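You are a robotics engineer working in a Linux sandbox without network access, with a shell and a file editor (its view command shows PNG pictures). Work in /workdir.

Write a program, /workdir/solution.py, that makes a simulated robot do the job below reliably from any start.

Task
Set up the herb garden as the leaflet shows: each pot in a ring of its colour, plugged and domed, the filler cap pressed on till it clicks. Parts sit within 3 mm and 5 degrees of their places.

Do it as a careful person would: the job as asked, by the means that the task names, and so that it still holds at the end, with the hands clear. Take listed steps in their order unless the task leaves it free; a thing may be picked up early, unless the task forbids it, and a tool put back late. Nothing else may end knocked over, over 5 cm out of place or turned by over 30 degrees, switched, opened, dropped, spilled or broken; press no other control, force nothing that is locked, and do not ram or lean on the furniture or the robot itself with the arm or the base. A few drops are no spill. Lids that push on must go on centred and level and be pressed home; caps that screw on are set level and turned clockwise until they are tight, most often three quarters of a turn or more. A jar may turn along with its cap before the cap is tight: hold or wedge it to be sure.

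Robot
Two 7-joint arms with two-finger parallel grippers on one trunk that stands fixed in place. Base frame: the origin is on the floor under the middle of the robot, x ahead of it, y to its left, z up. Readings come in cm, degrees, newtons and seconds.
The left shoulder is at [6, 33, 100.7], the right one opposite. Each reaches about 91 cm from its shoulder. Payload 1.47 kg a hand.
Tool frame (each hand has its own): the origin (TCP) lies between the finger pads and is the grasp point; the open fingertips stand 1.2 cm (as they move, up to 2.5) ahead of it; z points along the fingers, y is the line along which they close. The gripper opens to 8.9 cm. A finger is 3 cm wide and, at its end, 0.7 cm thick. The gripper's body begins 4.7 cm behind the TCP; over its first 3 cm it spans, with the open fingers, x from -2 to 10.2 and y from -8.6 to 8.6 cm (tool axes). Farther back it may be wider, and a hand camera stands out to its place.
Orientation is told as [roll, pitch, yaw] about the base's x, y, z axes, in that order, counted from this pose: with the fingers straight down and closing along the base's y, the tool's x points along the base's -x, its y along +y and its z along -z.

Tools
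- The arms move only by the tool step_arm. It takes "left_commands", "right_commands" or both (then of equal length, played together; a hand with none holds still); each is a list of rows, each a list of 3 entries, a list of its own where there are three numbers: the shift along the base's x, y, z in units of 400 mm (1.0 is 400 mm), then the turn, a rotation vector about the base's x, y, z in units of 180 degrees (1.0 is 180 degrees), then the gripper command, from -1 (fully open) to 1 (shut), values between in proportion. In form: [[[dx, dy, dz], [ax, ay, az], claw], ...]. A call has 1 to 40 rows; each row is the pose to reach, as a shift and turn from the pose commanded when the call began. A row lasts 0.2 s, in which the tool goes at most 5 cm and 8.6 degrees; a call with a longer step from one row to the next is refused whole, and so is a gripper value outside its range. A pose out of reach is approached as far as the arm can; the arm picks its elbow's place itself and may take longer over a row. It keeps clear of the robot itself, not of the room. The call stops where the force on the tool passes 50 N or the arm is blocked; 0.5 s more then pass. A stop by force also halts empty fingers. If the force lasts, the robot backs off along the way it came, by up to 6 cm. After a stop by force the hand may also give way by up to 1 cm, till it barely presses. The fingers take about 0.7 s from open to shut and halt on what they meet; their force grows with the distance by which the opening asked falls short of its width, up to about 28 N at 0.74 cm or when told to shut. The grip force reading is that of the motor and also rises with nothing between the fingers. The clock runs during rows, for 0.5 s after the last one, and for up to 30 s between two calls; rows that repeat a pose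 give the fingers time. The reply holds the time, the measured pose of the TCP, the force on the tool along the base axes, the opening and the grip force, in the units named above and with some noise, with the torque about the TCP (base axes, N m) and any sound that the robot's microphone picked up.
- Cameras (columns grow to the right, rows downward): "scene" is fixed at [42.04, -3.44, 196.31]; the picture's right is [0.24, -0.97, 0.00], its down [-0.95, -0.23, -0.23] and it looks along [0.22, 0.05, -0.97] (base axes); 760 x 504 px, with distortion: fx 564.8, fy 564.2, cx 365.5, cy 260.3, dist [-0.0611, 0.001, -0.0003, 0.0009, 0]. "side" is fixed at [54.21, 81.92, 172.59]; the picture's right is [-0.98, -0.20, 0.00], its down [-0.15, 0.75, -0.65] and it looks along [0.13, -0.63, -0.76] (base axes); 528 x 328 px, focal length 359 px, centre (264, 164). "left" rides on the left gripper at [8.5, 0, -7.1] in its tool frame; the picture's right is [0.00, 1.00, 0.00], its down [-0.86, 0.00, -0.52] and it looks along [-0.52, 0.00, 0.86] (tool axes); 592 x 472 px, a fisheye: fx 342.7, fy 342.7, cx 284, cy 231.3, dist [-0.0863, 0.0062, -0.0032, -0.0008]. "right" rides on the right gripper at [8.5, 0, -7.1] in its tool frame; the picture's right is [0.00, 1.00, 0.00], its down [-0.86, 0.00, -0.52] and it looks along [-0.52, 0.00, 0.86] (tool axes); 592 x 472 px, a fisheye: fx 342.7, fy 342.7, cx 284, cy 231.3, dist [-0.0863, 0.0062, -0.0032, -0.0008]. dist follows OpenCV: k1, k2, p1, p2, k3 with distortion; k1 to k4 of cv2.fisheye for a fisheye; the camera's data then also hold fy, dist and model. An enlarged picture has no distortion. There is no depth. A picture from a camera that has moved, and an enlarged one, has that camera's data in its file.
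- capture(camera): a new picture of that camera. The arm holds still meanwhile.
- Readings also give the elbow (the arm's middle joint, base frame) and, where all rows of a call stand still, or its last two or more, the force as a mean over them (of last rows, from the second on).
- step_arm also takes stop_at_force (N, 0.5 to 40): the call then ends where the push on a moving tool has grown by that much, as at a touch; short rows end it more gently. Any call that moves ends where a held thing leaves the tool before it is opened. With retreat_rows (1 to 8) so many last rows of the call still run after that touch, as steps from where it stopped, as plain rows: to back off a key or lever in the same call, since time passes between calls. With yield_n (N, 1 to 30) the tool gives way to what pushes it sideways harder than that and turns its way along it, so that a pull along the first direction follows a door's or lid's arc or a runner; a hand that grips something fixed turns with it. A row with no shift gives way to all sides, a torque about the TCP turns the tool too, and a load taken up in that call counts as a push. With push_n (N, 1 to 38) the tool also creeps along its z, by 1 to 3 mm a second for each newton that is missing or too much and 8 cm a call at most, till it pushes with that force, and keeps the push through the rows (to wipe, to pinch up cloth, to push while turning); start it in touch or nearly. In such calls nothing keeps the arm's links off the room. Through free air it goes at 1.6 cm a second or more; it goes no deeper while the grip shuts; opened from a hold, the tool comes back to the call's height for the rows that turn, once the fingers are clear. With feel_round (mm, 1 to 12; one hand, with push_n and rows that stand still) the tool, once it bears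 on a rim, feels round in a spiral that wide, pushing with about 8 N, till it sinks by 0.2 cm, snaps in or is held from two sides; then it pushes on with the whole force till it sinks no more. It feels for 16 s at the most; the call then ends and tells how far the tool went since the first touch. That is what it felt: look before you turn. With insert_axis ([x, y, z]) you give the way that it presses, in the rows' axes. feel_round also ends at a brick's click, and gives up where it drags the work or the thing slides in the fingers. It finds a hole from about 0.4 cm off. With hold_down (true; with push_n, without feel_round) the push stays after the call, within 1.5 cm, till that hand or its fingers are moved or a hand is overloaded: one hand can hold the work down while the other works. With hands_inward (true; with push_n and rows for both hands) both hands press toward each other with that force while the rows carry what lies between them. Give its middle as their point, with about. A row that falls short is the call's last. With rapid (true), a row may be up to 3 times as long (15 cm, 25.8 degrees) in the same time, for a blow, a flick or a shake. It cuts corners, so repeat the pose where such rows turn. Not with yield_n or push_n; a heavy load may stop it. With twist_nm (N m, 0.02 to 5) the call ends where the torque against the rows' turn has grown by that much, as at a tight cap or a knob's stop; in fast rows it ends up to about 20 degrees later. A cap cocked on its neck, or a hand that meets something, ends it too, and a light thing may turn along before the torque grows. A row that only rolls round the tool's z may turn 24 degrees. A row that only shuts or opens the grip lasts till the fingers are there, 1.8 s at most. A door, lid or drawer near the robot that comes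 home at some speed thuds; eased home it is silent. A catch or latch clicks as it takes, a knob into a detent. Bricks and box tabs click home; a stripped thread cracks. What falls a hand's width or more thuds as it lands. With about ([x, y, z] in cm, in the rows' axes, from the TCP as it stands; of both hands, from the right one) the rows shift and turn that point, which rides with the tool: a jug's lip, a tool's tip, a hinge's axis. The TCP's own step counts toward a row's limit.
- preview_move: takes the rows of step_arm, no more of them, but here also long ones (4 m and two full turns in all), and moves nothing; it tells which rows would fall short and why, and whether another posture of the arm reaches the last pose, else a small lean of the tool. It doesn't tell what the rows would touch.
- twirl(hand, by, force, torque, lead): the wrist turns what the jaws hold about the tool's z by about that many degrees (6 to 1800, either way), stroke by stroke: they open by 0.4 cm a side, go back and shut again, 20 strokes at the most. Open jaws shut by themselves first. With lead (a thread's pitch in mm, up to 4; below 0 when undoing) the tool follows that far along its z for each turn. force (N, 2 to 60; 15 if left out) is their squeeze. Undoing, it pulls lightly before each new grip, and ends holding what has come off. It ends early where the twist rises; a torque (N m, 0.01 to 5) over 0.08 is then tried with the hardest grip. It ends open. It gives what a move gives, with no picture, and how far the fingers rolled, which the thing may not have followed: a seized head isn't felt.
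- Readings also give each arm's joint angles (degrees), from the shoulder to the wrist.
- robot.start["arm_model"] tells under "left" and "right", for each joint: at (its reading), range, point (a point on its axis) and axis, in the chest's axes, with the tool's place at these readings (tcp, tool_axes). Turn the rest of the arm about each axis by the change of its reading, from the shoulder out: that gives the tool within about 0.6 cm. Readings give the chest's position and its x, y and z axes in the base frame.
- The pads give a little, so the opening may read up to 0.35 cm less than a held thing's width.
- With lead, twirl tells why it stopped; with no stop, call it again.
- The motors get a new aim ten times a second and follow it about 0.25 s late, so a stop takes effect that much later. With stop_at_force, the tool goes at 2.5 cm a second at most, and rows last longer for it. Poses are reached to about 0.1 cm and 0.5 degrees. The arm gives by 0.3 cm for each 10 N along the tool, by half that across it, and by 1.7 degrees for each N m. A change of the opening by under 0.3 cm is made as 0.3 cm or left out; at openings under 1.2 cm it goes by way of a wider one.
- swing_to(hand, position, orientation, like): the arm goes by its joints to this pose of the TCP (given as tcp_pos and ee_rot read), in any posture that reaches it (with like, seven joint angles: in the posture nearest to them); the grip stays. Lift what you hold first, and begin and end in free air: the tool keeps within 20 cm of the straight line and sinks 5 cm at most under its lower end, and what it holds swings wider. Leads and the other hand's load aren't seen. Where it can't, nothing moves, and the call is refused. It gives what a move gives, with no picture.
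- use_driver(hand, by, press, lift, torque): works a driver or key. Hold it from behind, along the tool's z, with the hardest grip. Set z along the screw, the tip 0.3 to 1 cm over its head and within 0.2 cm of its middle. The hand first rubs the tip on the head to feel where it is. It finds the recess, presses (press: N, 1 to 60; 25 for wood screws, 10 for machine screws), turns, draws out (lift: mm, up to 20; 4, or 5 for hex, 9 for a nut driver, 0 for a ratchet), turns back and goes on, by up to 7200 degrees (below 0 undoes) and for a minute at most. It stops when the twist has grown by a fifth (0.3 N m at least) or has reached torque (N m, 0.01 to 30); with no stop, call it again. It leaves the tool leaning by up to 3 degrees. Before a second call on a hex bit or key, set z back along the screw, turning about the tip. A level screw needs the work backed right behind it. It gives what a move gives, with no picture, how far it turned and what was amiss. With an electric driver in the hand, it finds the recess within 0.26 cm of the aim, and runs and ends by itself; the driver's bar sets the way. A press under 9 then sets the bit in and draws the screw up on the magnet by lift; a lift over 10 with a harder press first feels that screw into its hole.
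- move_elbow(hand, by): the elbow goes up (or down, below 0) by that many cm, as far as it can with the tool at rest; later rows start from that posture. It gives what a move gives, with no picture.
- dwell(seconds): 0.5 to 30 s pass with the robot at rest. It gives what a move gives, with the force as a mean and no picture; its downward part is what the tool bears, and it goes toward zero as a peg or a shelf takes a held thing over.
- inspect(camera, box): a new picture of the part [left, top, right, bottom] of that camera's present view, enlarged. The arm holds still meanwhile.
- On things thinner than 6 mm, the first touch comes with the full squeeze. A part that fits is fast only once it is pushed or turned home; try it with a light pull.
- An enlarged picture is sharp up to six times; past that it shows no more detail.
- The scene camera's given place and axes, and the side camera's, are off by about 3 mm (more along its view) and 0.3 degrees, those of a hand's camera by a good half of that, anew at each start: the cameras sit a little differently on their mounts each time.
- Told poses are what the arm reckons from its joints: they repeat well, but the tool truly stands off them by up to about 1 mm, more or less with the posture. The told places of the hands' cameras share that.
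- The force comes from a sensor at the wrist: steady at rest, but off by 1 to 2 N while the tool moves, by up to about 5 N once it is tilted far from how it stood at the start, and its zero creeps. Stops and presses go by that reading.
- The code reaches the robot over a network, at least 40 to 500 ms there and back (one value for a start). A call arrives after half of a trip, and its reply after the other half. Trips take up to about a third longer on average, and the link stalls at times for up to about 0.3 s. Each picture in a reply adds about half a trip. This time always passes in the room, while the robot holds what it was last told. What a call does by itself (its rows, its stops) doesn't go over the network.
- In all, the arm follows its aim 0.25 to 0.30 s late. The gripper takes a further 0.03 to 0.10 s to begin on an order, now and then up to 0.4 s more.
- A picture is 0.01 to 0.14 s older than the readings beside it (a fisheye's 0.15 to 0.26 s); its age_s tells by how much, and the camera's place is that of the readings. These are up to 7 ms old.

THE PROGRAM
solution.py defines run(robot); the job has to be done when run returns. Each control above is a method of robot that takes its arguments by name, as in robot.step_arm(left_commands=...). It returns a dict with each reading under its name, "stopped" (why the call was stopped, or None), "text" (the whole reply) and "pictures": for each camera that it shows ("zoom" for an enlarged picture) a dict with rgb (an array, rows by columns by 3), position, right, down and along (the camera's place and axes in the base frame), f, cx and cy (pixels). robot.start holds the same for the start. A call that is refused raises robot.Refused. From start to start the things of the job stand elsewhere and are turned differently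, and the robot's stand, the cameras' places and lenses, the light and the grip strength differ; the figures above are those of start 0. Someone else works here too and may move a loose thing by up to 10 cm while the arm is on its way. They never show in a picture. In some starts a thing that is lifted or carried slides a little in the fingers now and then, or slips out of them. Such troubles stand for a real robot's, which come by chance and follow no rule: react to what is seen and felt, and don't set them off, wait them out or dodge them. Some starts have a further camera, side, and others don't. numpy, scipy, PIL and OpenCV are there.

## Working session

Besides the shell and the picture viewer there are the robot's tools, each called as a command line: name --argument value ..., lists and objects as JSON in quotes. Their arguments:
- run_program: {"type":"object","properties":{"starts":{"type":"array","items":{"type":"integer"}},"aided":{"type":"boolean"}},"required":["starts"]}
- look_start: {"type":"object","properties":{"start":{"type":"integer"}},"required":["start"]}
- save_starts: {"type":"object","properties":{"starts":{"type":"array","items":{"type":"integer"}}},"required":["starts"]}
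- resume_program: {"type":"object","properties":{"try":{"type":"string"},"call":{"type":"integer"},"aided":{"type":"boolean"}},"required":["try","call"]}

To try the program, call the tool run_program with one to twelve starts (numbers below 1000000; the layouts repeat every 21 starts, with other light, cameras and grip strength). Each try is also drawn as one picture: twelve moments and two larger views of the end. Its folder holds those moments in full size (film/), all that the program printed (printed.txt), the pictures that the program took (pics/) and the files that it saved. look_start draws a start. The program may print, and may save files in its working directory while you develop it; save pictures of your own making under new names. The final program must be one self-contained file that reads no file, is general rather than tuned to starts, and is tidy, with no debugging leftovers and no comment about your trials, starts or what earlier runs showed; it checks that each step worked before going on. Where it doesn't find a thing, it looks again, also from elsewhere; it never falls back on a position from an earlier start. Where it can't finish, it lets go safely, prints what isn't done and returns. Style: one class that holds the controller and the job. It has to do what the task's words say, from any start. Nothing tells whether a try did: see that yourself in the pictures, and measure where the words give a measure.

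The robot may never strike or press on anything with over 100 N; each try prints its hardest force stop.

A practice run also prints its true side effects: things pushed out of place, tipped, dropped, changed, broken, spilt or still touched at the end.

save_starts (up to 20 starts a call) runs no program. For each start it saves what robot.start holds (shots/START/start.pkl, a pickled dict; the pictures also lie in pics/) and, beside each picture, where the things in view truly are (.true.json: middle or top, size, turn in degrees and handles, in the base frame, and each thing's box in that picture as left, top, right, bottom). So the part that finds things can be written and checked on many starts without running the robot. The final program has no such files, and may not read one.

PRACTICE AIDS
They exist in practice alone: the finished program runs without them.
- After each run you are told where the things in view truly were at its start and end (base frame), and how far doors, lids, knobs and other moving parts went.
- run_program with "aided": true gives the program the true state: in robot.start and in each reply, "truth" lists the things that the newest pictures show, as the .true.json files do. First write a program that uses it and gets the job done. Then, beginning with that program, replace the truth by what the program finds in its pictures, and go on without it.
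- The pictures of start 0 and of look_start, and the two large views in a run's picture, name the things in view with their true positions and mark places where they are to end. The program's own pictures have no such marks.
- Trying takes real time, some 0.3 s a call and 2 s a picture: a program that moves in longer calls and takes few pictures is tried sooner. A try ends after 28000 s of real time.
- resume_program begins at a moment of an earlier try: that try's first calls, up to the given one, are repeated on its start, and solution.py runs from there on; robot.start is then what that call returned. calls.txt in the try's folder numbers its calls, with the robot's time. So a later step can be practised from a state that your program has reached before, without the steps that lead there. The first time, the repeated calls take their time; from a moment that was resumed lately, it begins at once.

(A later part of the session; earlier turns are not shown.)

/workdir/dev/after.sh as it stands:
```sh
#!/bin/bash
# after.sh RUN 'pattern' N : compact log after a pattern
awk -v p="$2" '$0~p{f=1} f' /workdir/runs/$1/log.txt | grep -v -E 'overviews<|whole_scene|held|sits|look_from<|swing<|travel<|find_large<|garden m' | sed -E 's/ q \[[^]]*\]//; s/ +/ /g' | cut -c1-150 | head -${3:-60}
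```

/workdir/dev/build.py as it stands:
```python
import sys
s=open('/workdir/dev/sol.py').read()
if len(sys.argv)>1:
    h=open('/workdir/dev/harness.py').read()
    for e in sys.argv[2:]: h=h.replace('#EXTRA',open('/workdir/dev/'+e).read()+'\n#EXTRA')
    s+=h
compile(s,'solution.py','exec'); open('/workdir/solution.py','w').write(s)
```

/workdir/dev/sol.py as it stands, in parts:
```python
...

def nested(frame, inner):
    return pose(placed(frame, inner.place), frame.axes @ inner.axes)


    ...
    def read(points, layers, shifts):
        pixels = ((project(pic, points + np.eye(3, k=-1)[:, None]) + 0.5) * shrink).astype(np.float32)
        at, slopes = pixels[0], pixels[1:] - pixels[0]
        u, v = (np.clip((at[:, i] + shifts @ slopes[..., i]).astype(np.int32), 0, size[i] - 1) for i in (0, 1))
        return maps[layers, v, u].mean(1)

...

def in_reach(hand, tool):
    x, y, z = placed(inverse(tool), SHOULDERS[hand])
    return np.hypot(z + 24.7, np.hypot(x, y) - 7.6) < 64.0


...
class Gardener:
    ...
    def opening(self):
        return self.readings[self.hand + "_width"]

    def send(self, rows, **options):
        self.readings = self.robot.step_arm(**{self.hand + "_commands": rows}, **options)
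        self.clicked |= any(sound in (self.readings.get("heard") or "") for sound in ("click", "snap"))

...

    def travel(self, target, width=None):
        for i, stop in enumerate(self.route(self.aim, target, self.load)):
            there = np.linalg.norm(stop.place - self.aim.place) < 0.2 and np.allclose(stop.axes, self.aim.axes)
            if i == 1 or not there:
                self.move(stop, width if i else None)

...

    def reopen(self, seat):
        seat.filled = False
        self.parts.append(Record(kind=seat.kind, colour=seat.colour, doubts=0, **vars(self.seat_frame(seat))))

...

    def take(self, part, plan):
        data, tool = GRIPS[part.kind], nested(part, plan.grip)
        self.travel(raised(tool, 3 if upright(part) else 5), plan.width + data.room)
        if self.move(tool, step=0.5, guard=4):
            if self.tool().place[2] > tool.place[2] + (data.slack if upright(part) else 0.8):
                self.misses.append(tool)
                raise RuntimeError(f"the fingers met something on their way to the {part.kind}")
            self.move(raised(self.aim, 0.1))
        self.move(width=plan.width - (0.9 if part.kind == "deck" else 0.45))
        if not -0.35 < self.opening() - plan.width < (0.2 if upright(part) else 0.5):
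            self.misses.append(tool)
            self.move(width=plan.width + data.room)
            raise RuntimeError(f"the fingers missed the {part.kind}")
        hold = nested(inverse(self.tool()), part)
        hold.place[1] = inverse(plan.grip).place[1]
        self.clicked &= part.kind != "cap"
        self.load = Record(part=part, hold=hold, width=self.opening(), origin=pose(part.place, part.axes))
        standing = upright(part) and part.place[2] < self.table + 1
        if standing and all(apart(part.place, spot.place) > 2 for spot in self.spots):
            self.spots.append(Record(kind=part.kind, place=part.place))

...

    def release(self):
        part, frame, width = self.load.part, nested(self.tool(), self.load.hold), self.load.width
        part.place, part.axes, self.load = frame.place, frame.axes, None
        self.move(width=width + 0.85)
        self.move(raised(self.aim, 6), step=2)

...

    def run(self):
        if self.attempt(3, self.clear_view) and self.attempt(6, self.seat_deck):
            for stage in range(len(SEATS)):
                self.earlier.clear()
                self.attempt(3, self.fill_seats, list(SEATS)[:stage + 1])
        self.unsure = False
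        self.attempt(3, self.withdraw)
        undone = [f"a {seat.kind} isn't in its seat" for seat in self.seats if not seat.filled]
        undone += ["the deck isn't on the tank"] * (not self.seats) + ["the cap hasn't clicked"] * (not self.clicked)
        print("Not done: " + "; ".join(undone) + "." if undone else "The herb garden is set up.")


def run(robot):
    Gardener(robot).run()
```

```bash
cd /workdir; python3 - <<'EOF'
s=open('/workdir/dev/sol.py').read()
def doc(sig,text,ind='    '):
    global s
    assert s.count(sig+'\n')==1,(s.count(sig+'\n'),sig)
    s=s.replace(sig+'\n',f'{sig}\n{ind}"""{text}"""\n')
I=' '*8
doc('def nested(frame, inner):','A frame given in another, as it lies outside that one.')
doc('def in_reach(hand, tool):','Whether the wrist that goes with a tool pose lies within the arm\'s length of the shoulder.')
doc('    def send(self, rows, **options):','Play some rows with the working hand, and listen for a click.',I)
doc('    def travel(self, target, width=None):','Go to a tool pose over the top of things, and bring the fingers to a width once they are clear.',I)
doc('    def reopen(self, seat):','Count the part at a seat as loose again.',I)
doc('    def take(self, part, plan):','Come down on a part gently, grip it lightly, and check the opening.',I)
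doc('    def release(self):','Open the fingers a little and draw them straight up.',I)
doc('    def run(self):','The deck first, then one kind of part after another. Each stage also makes good the earlier ones.',I)
open('/workdir/dev/sol.py','w').write(s)
EOF
awk 'length>120' dev/sol.py; python3 dev/build.py dev x_drop.py
```

```text
(no output)
```

run_program --starts '[213,214,215,216,217,218]' --aided true

```text
start 213: the program ran to its end; ended at 1781 s after 1505 calls; force stops 0; side effects: gd cap on the floor; picture: runs/020_start213/film.png
truly, at the start (base frame, cm): herb garden tank middle [76.2, 13.0, 78.7], turned -90.0 degrees; pot deck middle [78.2, 43.0, 79.3], turned -90.0 degrees; green net pot middle [58.0, 52.0, 78.5], turned -90.0 degrees; peat plug middle [62.1, 23.5, 78.9], turned -90.0 degrees; grow dome middle [59.0, -9.5, 78.7], turned 72.0 degrees; yellow net pot middle [57.7, 35.8, 78.5], turned 169.0 degrees; peat plug middle [57.3, 19.5, 78.9], turned -90.0 degrees; grow dome middle [66.3, -11.1, 78.7], turned -87.0 degrees; purple net pot middle [65.2, 43.0, 78.5], turned -90.0 degrees; peat plug middle [62.1, 15.5, 78.9], turned -90.0 degrees; grow dome middle [59.2, -16.8, 78.7], turned -87.0 degrees; purple net pot middle [65.2, 52.0, 78.5], turned -90.0 degrees; peat plug middle [57.3, 11.5, 78.9], turned -90.0 degrees; grow dome middle [66.8, -21.9, 78.7], turned -87.0 degrees; green net pot middle [65.2, 34.0, 78.5], turned -90.0 degrees; peat plug middle [62.1, 7.5, 78.9], turned -90.0 degrees
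truly, at the end (base frame, cm): herb garden tank middle [76.1, 13.0, 78.7], turned -90.0 degrees; pot deck middle [76.1, 13.0, 82.1], turned -90.0 degrees; green net pot middle [80.2, 22.4, 80.3], turned -129.0 degrees; peat plug middle [80.1, 7.5, 81.1], turned 160.0 degrees; grow dome middle [80.3, 22.4, 83.6], turned 111.0 degrees; yellow net pot middle [72.2, 7.4, 80.3], turned 166.0 degrees; peat plug middle [72.2, 7.5, 81.1], turned -167.0 degrees; grow dome middle [72.4, 22.6, 83.6], turned -48.0 degrees; purple net pot middle [80.1, 7.5, 80.3], turned -122.0 degrees; peat plug middle [80.1, 22.5, 81.1], turned -83.0 degrees; grow dome middle [80.2, 15.0, 83.6], turned -57.0 degrees; purple net pot middle [72.4, 22.5, 80.3], turned -115.0 degrees; peat plug middle [72.3, 22.6, 81.1], turned -82.0 degrees; grow dome middle [72.4, 15.0, 83.6], turned -47.0 degrees; green net pot middle [72.4, 15.0, 80.3], turned -111.0 degrees; peat plug middle [80.0, 15.0, 81.1], turned -80.0 degrees
TEST DROP deck [76.0, 24.0, 88.0]
Looking again: the deck slipped out of the fingers.
TEST DROP pot [63.0, 45.0, 89.0]
Looking again: the pot slipped out of the fingers.
Looking again: the fingers missed the pot.
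TEST DROP plug [76.0, 23.0, 91.0]
Looking again: the plug slipped out of the fingers.
Looking again: the plug isn't where it was seen.
TEST DROP dome [80.0, 8.0, 91.0]
Looking again: the dome slipped out of the fingers.
Looking again: the dome isn't where it was seen.
Looking again: the dome isn't where it was seen.
Looking again: the dome isn't where it was seen.
TEST DROP cap [70.0, -2.0, 91.0]
Looking again: the cap slipped out of the fingers.
Looking again: the cap isn't where it was seen.
Looking again: the cap isn't where it was seen.
Looking again: the cap isn't where it was seen.
CALL LIMIT

start 214: the program ran to its end; ended at 1714 s after 1216 calls; force stops 0; side effects: none; picture: runs/020_start214/film.png
truly, at the start (base frame, cm): herb garden tank middle [81.2, 13.0, 78.7], turned -90.0 degrees; pot deck middle [83.2, 43.0, 79.3], turned -90.0 degrees; green net pot middle [63.0, 52.0, 78.5], turned -90.0 degrees; peat plug middle [67.1, 23.5, 78.9], turned -90.0 degrees; grow dome middle [63.8, -8.4, 78.7], turned -85.0 degrees; yellow net pot middle [63.0, 34.0, 78.5], turned -90.0 degrees; peat plug middle [62.3, 19.5, 78.9], turned -90.0 degrees; grow dome middle [71.6, -13.1, 78.7], turned -85.0 degrees; purple net pot middle [70.2, 43.0, 78.5], turned -90.0 degrees; peat plug middle [67.1, 15.5, 78.9], turned -90.0 degrees; grow dome middle [63.8, -17.3, 78.7], turned 40.0 degrees; purple net pot middle [70.2, 52.0, 78.5], turned -90.0 degrees; peat plug middle [62.3, 11.5, 78.9], turned -90.0 degrees; grow dome middle [72.9, -21.3, 78.7], turned -22.0 degrees; green net pot middle [70.2, 34.0, 78.5], turned -90.0 degrees; peat plug middle [67.1, 7.5, 78.9], turned -90.0 degrees
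truly, at the end (base frame, cm): herb garden tank middle [81.1, 12.9, 78.7], turned -90.0 degrees; pot deck middle [81.2, 12.9, 82.1], turned -90.0 degrees; green net pot middle [85.2, 22.5, 80.3], turned -120.0 degrees; peat plug middle [85.2, 22.4, 81.1], turned -89.0 degrees; grow dome middle [85.3, 22.4, 83.6], turned -45.0 degrees; yellow net pot middle [77.2, 7.4, 80.3], turned -91.0 degrees; peat plug middle [77.4, 22.5, 81.1], turned -81.0 degrees; grow dome middle [77.4, 22.5, 83.6], turned -46.0 degrees; purple net pot middle [85.1, 7.5, 80.3], turned -120.0 degrees; peat plug middle [85.1, 15.0, 81.1], turned -82.0 degrees; grow dome middle [85.1, 15.0, 83.6], turned 69.0 degrees; purple net pot middle [77.4, 22.4, 80.3], turned -120.0 degrees; peat plug middle [77.2, 7.3, 81.1], turned -169.0 degrees; grow dome middle [77.3, 14.9, 83.6], turned 15.0 degrees; green net pot middle [77.3, 14.9, 80.3], turned -170.0 degrees; peat plug middle [77.2, 14.8, 81.1], turned -78.0 degrees
TEST DROP pot [74.0, 23.0, 91.0]
Looking again: the pot slipped out of the fingers.
Looking again: the fingers missed the plug.
TEST DROP plug [74.0, 14.0, 92.0]
Looking again: the plug slipped out of the fingers.
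TEST DROP dome [85.0, 8.0, 91.0]
Looking again: the dome slipped out of the fingers.
Looking again: the dome isn't where it was seen.
Looking again: the dome isn't where it was seen.
Looking again: the dome isn't where it was seen.
Looking again: the right hand didn't get where it was sent.
Looking again: the right hand didn't get where it was sent.
Looking again: the right hand didn't get where it was sent.
Looking again: the right hand didn't get where it was sent.
Not done: a dome isn't in its seat.

start 215: the program ran to its end; ended at 1728 s after 1214 calls; force stops 0; side effects: none; picture: runs/020_start215/film.png
truly, at the start (base frame, cm): herb garden tank middle [76.2, 13.0, 78.7], turned -90.0 degrees; pot deck middle [78.2, 43.0, 79.3], turned -90.0 degrees; green net pot middle [58.0, 52.0, 78.5], turned -90.0 degrees; peat plug middle [62.1, 23.5, 78.9], turned -90.0 degrees; grow dome middle [59.0, -6.7, 78.7], turned -86.0 degrees; yellow net pot middle [56.6, 35.2, 78.5], turned 93.0 degrees; peat plug middle [56.4, 17.6, 78.9], turned 74.0 degrees; grow dome middle [66.8, -11.5, 78.7], turned -86.0 degrees; purple net pot middle [65.2, 43.0, 78.5], turned -90.0 degrees; peat plug middle [62.1, 15.5, 78.9], turned -90.0 degrees; grow dome middle [60.3, -20.7, 78.7], turned 94.0 degrees; purple net pot middle [65.2, 52.0, 78.5], turned -90.0 degrees; peat plug middle [57.3, 11.5, 78.9], turned -90.0 degrees; grow dome middle [67.5, -22.3, 78.7], turned -86.0 degrees; green net pot middle [65.2, 34.0, 78.5], turned -90.0 degrees; peat plug middle [62.1, 7.5, 78.9], turned -90.0 degrees
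truly, at the end (base frame, cm): herb garden tank middle [76.1, 13.0, 78.7], turned -90.0 degrees; pot deck middle [76.2, 13.0, 82.1], turned -90.0 degrees; green net pot middle [80.2, 22.6, 80.3], turned -120.0 degrees; peat plug middle [80.3, 22.5, 81.1], turned -89.0 degrees; grow dome middle [80.2, 22.6, 83.6], turned -56.0 degrees; yellow net pot middle [72.4, 7.5, 80.3], turned -108.0 degrees; peat plug middle [72.4, 22.6, 81.1], turned 83.0 degrees; grow dome middle [72.4, 22.5, 83.6], turned -46.0 degrees; purple net pot middle [80.2, 7.5, 80.3], turned -122.0 degrees; peat plug middle [80.2, 7.6, 81.1], turned 55.0 degrees; grow dome middle [80.2, 15.0, 83.6], turned 124.0 degrees; purple net pot middle [72.4, 22.5, 80.3], turned -120.0 degrees; peat plug middle [80.1, 15.0, 81.1], turned -81.0 degrees; grow dome middle [72.3, 7.5, 83.6], turned -45.0 degrees; green net pot middle [72.4, 14.9, 80.3], turned -110.0 degrees; peat plug middle [72.4, 15.0, 81.1], turned -91.0 degrees
TEST DROP deck [76.0, 24.0, 88.0]
Looking again: the deck slipped out of the fingers.
TEST DROP pot [66.0, 18.0, 91.0]
Looking again: the pot slipped out of the fingers.
TEST DROP plug [76.0, 7.0, 92.0]
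Looking again: the plug slipped out of the fingers.
Looking again: the fingers met something on their way to the plug.
Looking again: the plug isn't where it was seen.
TEST DROP dome [72.0, 15.0, 91.0]
Looking again: the dome slipped out of the fingers.
TEST DROP cap [67.0, -18.0, 91.0]
Looking again: the cap slipped out of the fingers.
Looking again: the fingers met something on their way to the cap.
Not done: a cap isn't in its seat; the cap hasn't clicked.

start 216: the program ran to its end; ended at 1349 s after 1102 calls; force stops 0; side effects: gd cap on the floor; picture: runs/020_start216/film.png
truly, at the start (base frame, cm): herb garden tank middle [81.2, 8.0, 78.7], turned -90.0 degrees; pot deck middle [83.2, 38.0, 79.3], turned -90.0 degrees; green net pot middle [63.0, 47.0, 78.5], turned -90.0 degrees; peat plug middle [65.1, 18.2, 78.9], turned -84.0 degrees; grow dome middle [62.0, -12.3, 78.7], turned -85.0 degrees; yellow net pot middle [61.8, 30.8, 78.5], turned 169.0 degrees; peat plug middle [60.8, 13.7, 78.9], turned -84.0 degrees; grow dome middle [69.9, -17.1, 78.7], turned -85.0 degrees; purple net pot middle [70.2, 38.0, 78.5], turned -90.0 degrees; peat plug middle [66.0, 10.2, 78.9], turned -84.0 degrees; grow dome middle [63.0, -23.1, 78.7], turned -85.0 degrees; purple net pot middle [70.2, 47.0, 78.5], turned -90.0 degrees; peat plug middle [61.6, 5.8, 78.9], turned -84.0 degrees; grow dome middle [70.9, -27.8, 78.7], turned -85.0 degrees; green net pot middle [70.2, 29.0, 78.5], turned -90.0 degrees; peat plug middle [66.8, 2.3, 78.9], turned -84.0 degrees
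truly, at the end (base frame, cm): herb garden tank middle [81.2, 8.0, 78.7], turned -90.0 degrees; pot deck middle [81.3, 7.9, 82.1], turned -90.0 degrees; green net pot middle [85.3, 17.5, 80.3], turned -111.0 degrees; peat plug middle [85.3, 17.4, 81.1], turned -84.0 degrees; grow dome middle [85.3, 17.5, 83.6], turned -55.0 degrees; yellow net pot middle [77.5, 2.4, 80.3], turned 168.0 degrees; peat plug middle [77.4, 17.5, 81.1], turned -74.0 degrees; grow dome middle [77.5, 2.4, 83.6], turned 65.0 degrees; purple net pot middle [85.3, 2.4, 80.3], turned -110.0 degrees; peat plug middle [85.2, 9.9, 81.1], turned -84.0 degrees; grow dome middle [77.5, 17.5, 83.6], turned -55.0 degrees; purple net pot middle [77.5, 17.4, 80.3], turned -110.0 degrees; peat plug middle [77.3, 9.9, 81.1], turned -103.0 degrees; grow dome middle [85.2, 10.0, 83.6], turned -25.0 degrees; green net pot middle [77.5, 9.9, 80.3], turned -162.0 degrees; peat plug middle [85.4, 2.4, 81.1], turned -94.0 degrees
TEST DROP deck [80.0, 6.0, 88.0]
Looking again: the deck slipped out of the fingers.
TEST DROP pot [77.0, 10.0, 91.0]
Looking again: the pot slipped out of the fingers.
TEST DROP plug [73.0, 9.0, 92.0]
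Looking again: the plug slipped out of the fingers.
TEST DROP dome [77.0, 18.0, 91.0]
Looking again: the dome slipped out of the fingers.
TEST DROP cap [65.0, -35.0, 91.0]
Looking again: the cap slipped out of the fingers.
Looking again: no cap can be found.
Looking again: no cap can be found.
Not done: a cap isn't in its seat; the cap hasn't clicked.

start 217: the program ran to its end; ended at 925 s after 747 calls; force stops 0; side effects: none; picture: runs/020_start217/film.png
truly, at the start (base frame, cm): herb garden tank middle [76.2, 8.0, 78.7], turned -90.0 degrees; pot deck middle [76.8, 39.1, 79.3], turned -86.0 degrees; green net pot middle [56.0, 46.8, 78.5], turned -86.0 degrees; peat plug middle [62.1, 18.5, 78.9], turned -90.0 degrees; grow dome middle [75.6, -10.6, 78.3], turned -62.0 degrees; yellow net pot middle [57.2, 28.9, 78.5], turned -86.0 degrees; peat plug middle [57.3, 14.5, 78.9], turned -90.0 degrees; grow dome middle [63.9, -16.8, 78.7], turned -91.0 degrees; purple net pot middle [63.8, 38.3, 78.5], turned -86.0 degrees; peat plug middle [62.1, 10.5, 78.9], turned -90.0 degrees; grow dome middle [56.3, -22.1, 78.7], turned -91.0 degrees; purple net pot middle [63.2, 47.3, 78.5], turned -86.0 degrees; peat plug middle [56.2, 9.2, 78.9], turned 29.0 degrees; grow dome middle [63.4, -30.6, 78.7], turned -26.0 degrees; green net pot middle [64.0, 31.3, 78.5], turned 6.0 degrees; peat plug middle [62.1, 2.5, 78.9], turned -90.0 degrees
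truly, at the end (base frame, cm): herb garden tank middle [76.1, 8.0, 78.7], turned -90.0 degrees; pot deck middle [76.2, 8.0, 82.1], turned -90.0 degrees; green net pot middle [80.2, 17.5, 80.3], turned -116.0 degrees; peat plug middle [80.2, 17.5, 81.1], turned -89.0 degrees; grow dome middle [80.2, 17.5, 83.6], turned -16.0 degrees; yellow net pot middle [72.3, 2.4, 80.3], turned -86.0 degrees; peat plug middle [72.4, 17.6, 81.1], turned -113.0 degrees; grow dome middle [72.3, 2.4, 83.6], turned 166.0 degrees; purple net pot middle [80.1, 2.5, 80.3], turned -118.0 degrees; peat plug middle [80.3, 10.0, 81.1], turned -102.0 degrees; grow dome middle [72.4, 17.6, 83.6], turned -52.0 degrees; purple net pot middle [72.4, 17.5, 80.3], turned -107.0 degrees; peat plug middle [72.3, 10.1, 81.1], turned 15.0 degrees; grow dome middle [80.1, 10.0, 83.6], turned 4.0 degrees; green net pot middle [72.4, 10.0, 80.3], turned 0.0 degrees; peat plug middle [80.2, 2.4, 81.1], turned -90.0 degrees
TEST DROP pot [72.0, 10.0, 91.0]
Looking again: the pot slipped out of the fingers.
TEST DROP plug [66.0, 16.0, 91.0]
Looking again: the plug slipped out of the fingers.
TEST DROP dome [69.0, 5.0, 91.0]
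Looking again: the dome slipped out of the fingers.
Looking again: the right hand didn't get where it was sent.
Looking again: the right hand didn't get where it was sent.
The herb garden is set up.

start 218: the program ran to its end; ended at 2217 s after 1502 calls; force stops 0; side effects: gd dome0 is still touched; picture: runs/020_start218/film.png
truly, at the start (base frame, cm): herb garden tank middle [83.1, 8.1, 78.7], turned -89.0 degrees; pot deck middle [83.2, 38.0, 79.3], turned -90.0 degrees; green net pot middle [61.6, 46.7, 78.5], turned 146.0 degrees; peat plug middle [67.1, 17.0, 78.9], turned -90.0 degrees; grow dome middle [63.1, -14.4, 78.7], turned 163.0 degrees; yellow net pot middle [63.0, 29.0, 78.5], turned -90.0 degrees; peat plug middle [62.3, 13.1, 78.9], turned -90.0 degrees; grow dome middle [71.0, -18.2, 78.7], turned -86.0 degrees; purple net pot middle [70.2, 38.0, 78.5], turned -90.0 degrees; peat plug middle [67.5, 7.2, 78.9], turned -25.0 degrees; grow dome middle [64.2, -22.8, 78.7], turned 171.0 degrees; purple net pot middle [70.2, 47.0, 78.5], turned -90.0 degrees; peat plug middle [62.2, 5.1, 78.9], turned -90.0 degrees; grow dome middle [71.8, -29.0, 78.7], turned -86.0 degrees; green net pot middle [70.2, 29.0, 78.5], turned -90.0 degrees; peat plug middle [67.0, 1.0, 78.9], turned -90.0 degrees
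truly, at the end (base frame, cm): herb garden tank middle [83.1, 7.9, 78.7], turned -89.0 degrees; pot deck middle [83.2, 7.9, 82.1], turned -89.0 degrees; green net pot middle [87.1, 17.3, 80.3], turned 117.0 degrees; peat plug middle [87.2, 17.4, 81.1], turned -89.0 degrees; grow dome middle [87.1, 17.3, 86.2], turned -147.0 degrees; yellow net pot middle [79.4, 2.4, 80.3], turned -86.0 degrees; peat plug middle [79.4, 17.3, 81.1], turned -81.0 degrees; grow dome middle [71.0, -18.2, 78.7], turned -86.0 degrees; purple net pot middle [87.3, 2.4, 80.3], turned -119.0 degrees; peat plug middle [87.2, 9.9, 81.1], turned -26.0 degrees; grow dome middle [64.2, -22.8, 78.7], turned 171.0 degrees; purple net pot middle [79.3, 17.3, 80.3], turned -110.0 degrees; peat plug middle [79.4, 9.8, 81.1], turned -50.0 degrees; grow dome middle [71.8, -29.0, 78.7], turned -86.0 degrees; green net pot middle [79.4, 9.9, 80.3], turned -157.0 degrees; peat plug middle [78.8, 1.6, 83.8], turned -21.0 degrees
Looking again: the fingers met something on their way to the pot.
TEST DROP pot [74.0, 21.0, 91.0]
Looking again: the pot slipped out of the fingers.
TEST DROP plug [83.0, 2.0, 92.0]
Looking again: the plug slipped out of the fingers.
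Looking again: the pot isn't where it was seen.
Looking again: the pot isn't where it was seen.
Looking again: the pot isn't where it was seen.
Looking again: the pot isn't where it was seen.
Looking again: the pot isn't where it was seen.
Looking again: the pot isn't where it was seen.
Looking again: the pot isn't where it was seen.
Looking again: the pot isn't where it was seen.
Looking again: the pot isn't where it was seen.
CALL LIMIT
```

```bash
cd /workdir; bash dev/after.sh 020_start218 'TEST DROP plug' 400 | grep -v -E 'pale dome|blue cap|PIC|take<|insert<|lower|release<|^$|fit measure' | head -64; echo; grep -n 'TEST DROP plug' -A14 runs/020_start218/log.txt | grep PIC | head -3
```

```text
>>> TEST DROP plug [83.0, 2.0, 92.0]
>>> Looking again: the plug slipped out of the fingers.
== survey [17.3s] 
 yellow pot [79.5, 2.2, 80.7] lean 0 q 0.00? 
 brown plug [61.1, -0.8, 79.1] lean 0 q 0.92 
 brown plug [78.7, 0.9, 82.6] lean 102 q 0.18? 
== identify [0.1s] plug m 0.99 n 189 [61.49, -0.48, 76.25] lean 0.4 true: none near
== choose [0.4s] plug left cost 0.32 az/tilt [(-30, 45), (-20, 45)] to [87.3, 2.3, 78.5] lean 0
== fill [0.8s] brown plug True
== survey [15.7s] 
 yellow pot [79.9, 2.6, 80.7] lean 0 q 0.00? 
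 brown plug [78.7, 0.9, 82.6] lean 101 q 0.14? 
== identify [0.1s] pot m 0.36 n 66 [79.57, 2.53, 84.12] lean 175.5 err [0.04, 0.28] dz 5.92 truetilt 0
== identify [0.6s] pot m 0.38 n 98 [79.24, 2.59, 79.14] lean 3.1 err [-0.03, 0.14] dz 0.94 truetilt 0
>>> Looking again: the pot isn't where it was seen.
== survey [12.9s] 
 brown plug [78.7, 0.9, 82.6] lean 101 q 0.14? 
 yellow pot [68.6, 76.2, 79.0] lean 0 q 0.06? 
== identify [0.1s] pot m 0.36 n 64 [67.92, 73.77, 81.13] lean 170.5 true: none near
== identify [0.4s] pot m 0.52 n 76 [66.0, 76.88, 78.23] lean 77.6 true: none near
>>> Looking again: the pot isn't where it was seen.
== survey [13.0s] 
 brown plug [78.7, 0.9, 82.6] lean 101 q 0.14? 
== survey [12.4s] 
 brown plug [78.7, 0.9, 82.6] lean 101 q 0.14? 
== survey [11.3s] 
 brown plug [78.7, 0.9, 82.6] lean 101 q 0.14? 
 yellow pot [77.4, 77.9, 78.9] lean 75 q 0.24? 
== identify [0.1s] pot m 0.29 n 76 [76.21, 81.06, 75.83] lean 2.0 true: none near
== identify [0.4s] pot m 0.33 n 94 [73.47, 80.08, 77.86] lean 48.3 true: none near
>>> Looking again: the pot isn't where it was seen.
== survey [12.0s] 
 brown plug [78.7, 0.9, 82.6] lean 101 q 0.14? 
 yellow pot [65.8, 75.7, 79.0] lean 0 q 0.06? 
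== identify [0.1s] pot m 0.28 n 73 [67.47, 79.25, 76.22] lean 5.1 true: none near
== identify [0.4s] pot m 0.52 n 74 [69.12, 77.36, 78.82] lean 97.8 true: none near
>>> Looking again: the pot isn't where it was seen.
== survey [12.8s] 
 brown plug [78.7, 0.9, 82.6] lean 101 q 0.14? 
== survey [12.0s] 
 brown plug [78.7, 0.9, 82.6] lean 101 q 0.14? 
== survey [43.1s] 
 brown plug [78.7, 0.9, 82.6] lean 101 q 0.14? 
 yellow pot [73.2, 74.6, 79.1] lean 89 q 0.23? 
== identify [0.1s] pot m 0.29 n 75 [72.27, 77.55, 76.92] lean 8.7 true: none near
== identify [0.5s] pot m 0.40 n 88 [75.05, 77.79, 78.23] lean 77.2 true: none near
>>> Looking again: the pot isn't where it was seen.
== survey [11.3s] 
 brown plug [78.7, 0.9, 82.6] lean 101 q 0.14? 
== survey [11.7s] 
 brown plug [78.7, 0.9, 82.6] lean 101 q 0.14? 
== survey [10.2s] 
 brown plug [78.7, 0.9, 82.6] lean 101 q 0.14? 
 yellow pot [80.1, 78.1, 78.9] lean 76 q 0.19? 
== identify [0.1s] pot m 0.32 n 82 [76.99, 81.19, 76.11] lean 5.1 true: none near
== identify [0.4s] pot m 0.35 n 101 [77.04, 81.18, 77.93] lean 71.2 true: none near
>>> Looking again: the pot isn't where it was seen.
== survey [12.1s] 
 brown plug [78.7, 0.9, 82.6] lean 101 q 0.14? 
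== survey [12.7s] 
 brown plug [78.7, 0.9, 82.6] lean 101 q 0.14? 
== survey [10.1s] 
 brown plug [78.7, 0.9, 82.6] lean 101 q 0.14? 
 yellow pot [63.3, 72.6, 78.9] lean 70 q 0.17? 

629-  PIC 125 find_large<review<attempt left
631-  PIC 126 find_large<review<attempt left
```

```bash
cd /workdir; bash dev/after.sh 020_start214 'TEST DROP dome' 900 | grep -v -E 'blue cap|PIC|insert<|release<|^$|fit measure|fit refit' | head -90
```

```text
>>> TEST DROP dome [85.0, 8.0, 91.0]
>>> Looking again: the dome slipped out of the fingers.
== survey [40.8s] 
 pale dome [73.2, -34.4, 78.7] lean 0 q 0.62 
 pale dome [80.6, 5.1, 84.4] lean 43 q 0.34? 
== identify [0.1s] dome m 0.30 n 67 [81.36, 3.8, 85.7] lean 174.2 true: none near
== identify [0.8s] dome m 0.46 n 80 [81.77, 6.4, 83.28] lean 93.7 true: none near
>>> Looking again: the dome isn't where it was seen.
== survey [35.1s] 
 pale dome [73.2, -34.4, 78.7] lean 0 q 0.62 
 pale dome [82.4, 6.3, 79.9] lean 46 q 0.16? 
== identify [0.1s] dome m 0.72 n 161 [73.44, -34.62, 76.42] lean 0.2 true: none near
== choose [0.3s] dome right cost 2.84 az/tilt [(0, 55), (30, 55)] to [85.2, 7.5, 81.3] lean 0
 take<fill<attempt r [72.6, -34.6, 80.27] w 6.6 0.1 F [1.3, -1.3, 0.0] t 965.3 
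 take<fill<attempt r [72.6, -34.6, 80.28] w 4.95 8.8 F [1.2, -1.6, 0.3] t 966.6 
== lower [0.0s] dz -0.02
== fill [0.8s] pale dome True
== identify [0.1s] dome m 0.76 n 171 [85.08, 7.52, 81.36] lean 0.2 true: none near
>>> Looking again: the dome isn't where it was seen.
== survey [37.4s] 
 pale dome [80.3, 4.7, 84.3] lean 49 q 0.17? 
== identify [0.1s] dome m 0.58 n 130 [81.18, 4.47, 85.73] lean 171.8 true: none near
== identify [0.7s] dome m 0.44 n 77 [77.0, 0.27, 83.95] lean 92.9 true: none near
== choose [1.7s] dome left cost 21.97 az/tilt [(-10, 65), (44, -20)] to [65.5, -6.8, 79.0] lean 90
 take<fill<attempt l [79.93, 4.7, 85.76] w 6.6 0.2 F [-0.4, 0.0, 0.2] t 1066.5 
 take<fill<attempt l [79.92, 4.69, 85.8] w 4.92 7.6 F [-0.6, 0.0, 0.3] t 1067.9 
 lower<set_down<fill l [65.35, -6.7, 80.26] w 4.92 6.9 F [0.6, 0.2, 0.8] t 1078.6 STOP stopped in row 7 (left hand): the force on the tool changed by 
== lower [0.0s] dz 0.04
== fill [2.6s] pale dome False
== identify [0.1s] dome m 0.57 n 128 [63.44, -12.55, 81.06] lean 175.7 true: none near
== identify [0.4s] dome m 0.31 n 54 [63.66, -4.63, 78.18] lean 94.1 true: none near
>>> Looking again: the dome isn't where it was seen.
== survey [37.9s] 
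 pale dome [63.0, -12.4, 78.8] lean 179 q 0.62? 
== identify [0.1s] dome m 0.81 n 180 [63.21, -12.56, 81.18] lean 179.5 true: none near
== choose [1.6s] dome right cost 20.92 az/tilt [(20, 70), (39, -20)] to [65.7, -15.9, 78.9] lean 90
 take<fill<attempt r [61.67, -13.14, 80.16] w 6.6 0.1 F [0.8, -1.4, 0.4] t 1161.9 
 take<fill<attempt r [61.67, -13.14, 80.17] w 4.95 9.8 F [0.7, -1.4, 0.8] t 1163.2 
 lower<set_down<fill r [64.96, -16.59, 80.69] w 4.95 9.1 F [0.7, -0.1, 0.0] t 1171.6 STOP stopped in row 7 (right hand): the force on the tool changed
== lower [0.0s] dz 0.11
== fill [1.8s] pale dome False
== identify [0.1s] dome m 0.13 n 29 [63.54, -17.05, 76.41] lean 3.3 true: none near
== identify [0.3s] dome m 0.70 n 123 [65.27, -15.71, 78.96] lean 90.7 true: none near
== choose [2.3s] dome right cost 11.12 az/tilt [(38, 61), (90, -30)] to [63.9, -8.4, 76.4] lean 0
 take<fill<attempt r [62.08, -18.18, 79.74] w 6.6 0.1 F [1.3, -1.2, 1.1] t 1191.9 
 take<fill<attempt r [62.08, -18.18, 79.76] w 4.88 6.2 F [1.3, -1.2, 1.2] t 1193.2 
>>> Looking again: the right hand didn't get where it was sent.
 lower<set_down<let_go r [62.17, -18.21, 79.74] w 4.85 6.7 F [1.2, -1.6, 1.3] t 1203.9 STOP stopped in row 7 (right hand): the force on the tool chang
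== lower [0.0s] dz -0.02
== survey [35.7s] 
 pale dome [63.4, -16.9, 79.1] lean 95 q 0.16? 
== identify [0.1s] dome m 0.12 n 26 [63.46, -17.09, 76.74] lean 3.0 true: none near
== identify [0.4s] dome m 0.72 n 127 [65.29, -15.62, 78.88] lean 90.5 true: none near
== choose [2.8s] dome right cost 11.12 az/tilt [(39, 60), (90, -30)] to [63.9, -8.4, 76.4] lean 0
 take<fill<attempt r [62.16, -18.13, 79.7] w 6.6 0.1 F [1.5, -1.3, 0.9] t 1286.5 
 take<fill<attempt r [62.15, -18.12, 79.72] w 4.85 6.2 F [1.3, -1.0, 1.1] t 1287.8 
>>> Looking again: the right hand didn't get where it was sent.
 lower<set_down<let_go r [62.18, -18.11, 79.72] w 4.85 6.6 F [1.6, -1.6, 1.6] t 1298.4 STOP stopped in row 7 (right hand): the force on the tool chang
== lower [0.0s] dz 0.00
== survey [37.0s] 
 pale dome [63.3, -16.8, 79.1] lean 95 q 0.18? 
== identify [0.1s] dome m 0.11 n 25 [63.49, -17.02, 76.75] lean 2.6 true: none near
== identify [0.4s] dome m 0.70 n 124 [65.26, -15.54, 78.97] lean 90.6 true: none near
== choose [2.9s] dome right cost 11.12 az/tilt [(39, 61), (90, -30)] to [63.9, -8.4, 76.4] lean 0
 take<fill<attempt r [62.19, -18.08, 79.83] w 6.6 0.1 F [1.7, -1.6, 1.2] t 1382.6 
 take<fill<attempt r [62.17, -18.08, 79.84] w 4.85 6.5 F [1.6, -1.8, 1.3] t 1383.9 
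>>> Looking again: the right hand didn't get where it was sent.
 lower<set_down<let_go r [62.2, -18.03, 79.81] w 4.85 6.3 F [1.8, -1.8, 1.7] t 1394.4 STOP stopped in row 7 (right hand): the force on the tool change
== lower [0.0s] dz -0.03
== survey [32.7s] 
 pale dome [63.4, -16.9, 79.1] lean 91 q 0.18? 
== identify [0.1s] dome m 0.11 n 25 [63.46, -16.92, 76.82] lean 2.8 true: none near
== identify [0.4s] dome m 0.71 n 126 [65.29, -15.47, 78.97] lean 90.6 true: none near
== choose [2.6s] dome right cost 11.12 az/tilt [(39, 61), (90, -30)] to [63.9, -8.4, 76.4] lean 0
 take<fill<attempt r [62.19, -18.02, 79.81] w 6.6 0.1 F [1.8, -1.9, 0.9] t 1474.3 
 take<fill<attempt r [62.17, -18.01, 79.82] w 4.85 6.7 F [1.8, -1.7, 1.1] t 1475.7 
>>> Looking again: the right hand didn't get where it was sent.
 lower<set_down<let_go r [62.23, -18.01, 79.79] w 4.85 6.7 F [1.9, -2.1, 0.8] t 1487.8 STOP stopped in row 8 (right hand): the force on the tool chang
== lower [0.0s] dz -0.03
== survey [31.9s] 
 pale dome [66.6, -13.4, 79.5] lean 78 q 0.16? 
== identify [0.1s] dome m 0.14 n 32 [63.51, -16.88, 76.42] lean 4.0 true: none near
== identify [0.3s] dome m 0.64 n 128 [65.29, -15.44, 78.86] lean 90.4 true: none near
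== choose [2.3s] dome right cost 11.12 az/tilt [(39, 60), (90, -30)] to [63.9, -8.4, 76.4] lean 0
 take<fill<attempt r [62.24, -17.91, 79.69] w 6.6 0.1 F [1.9, -1.7, 0.8] t 1565.4 
 take<fill<attempt r [62.24, -17.92, 79.71] w 4.85 7.2 F [1.8, -2.0, 1.0] t 1566.7 
 lower<set_down<fill r [63.97, -7.48, 80.39] w 4.85 6.3 F [1.5, -1.4, 0.4] t 1576.8 STOP stopped in row 7 (right hand): the force on the tool changed 
== lower [0.0s] dz 0.09
== fill [2.7s] pale dome False
== survey [1.1s] 
```

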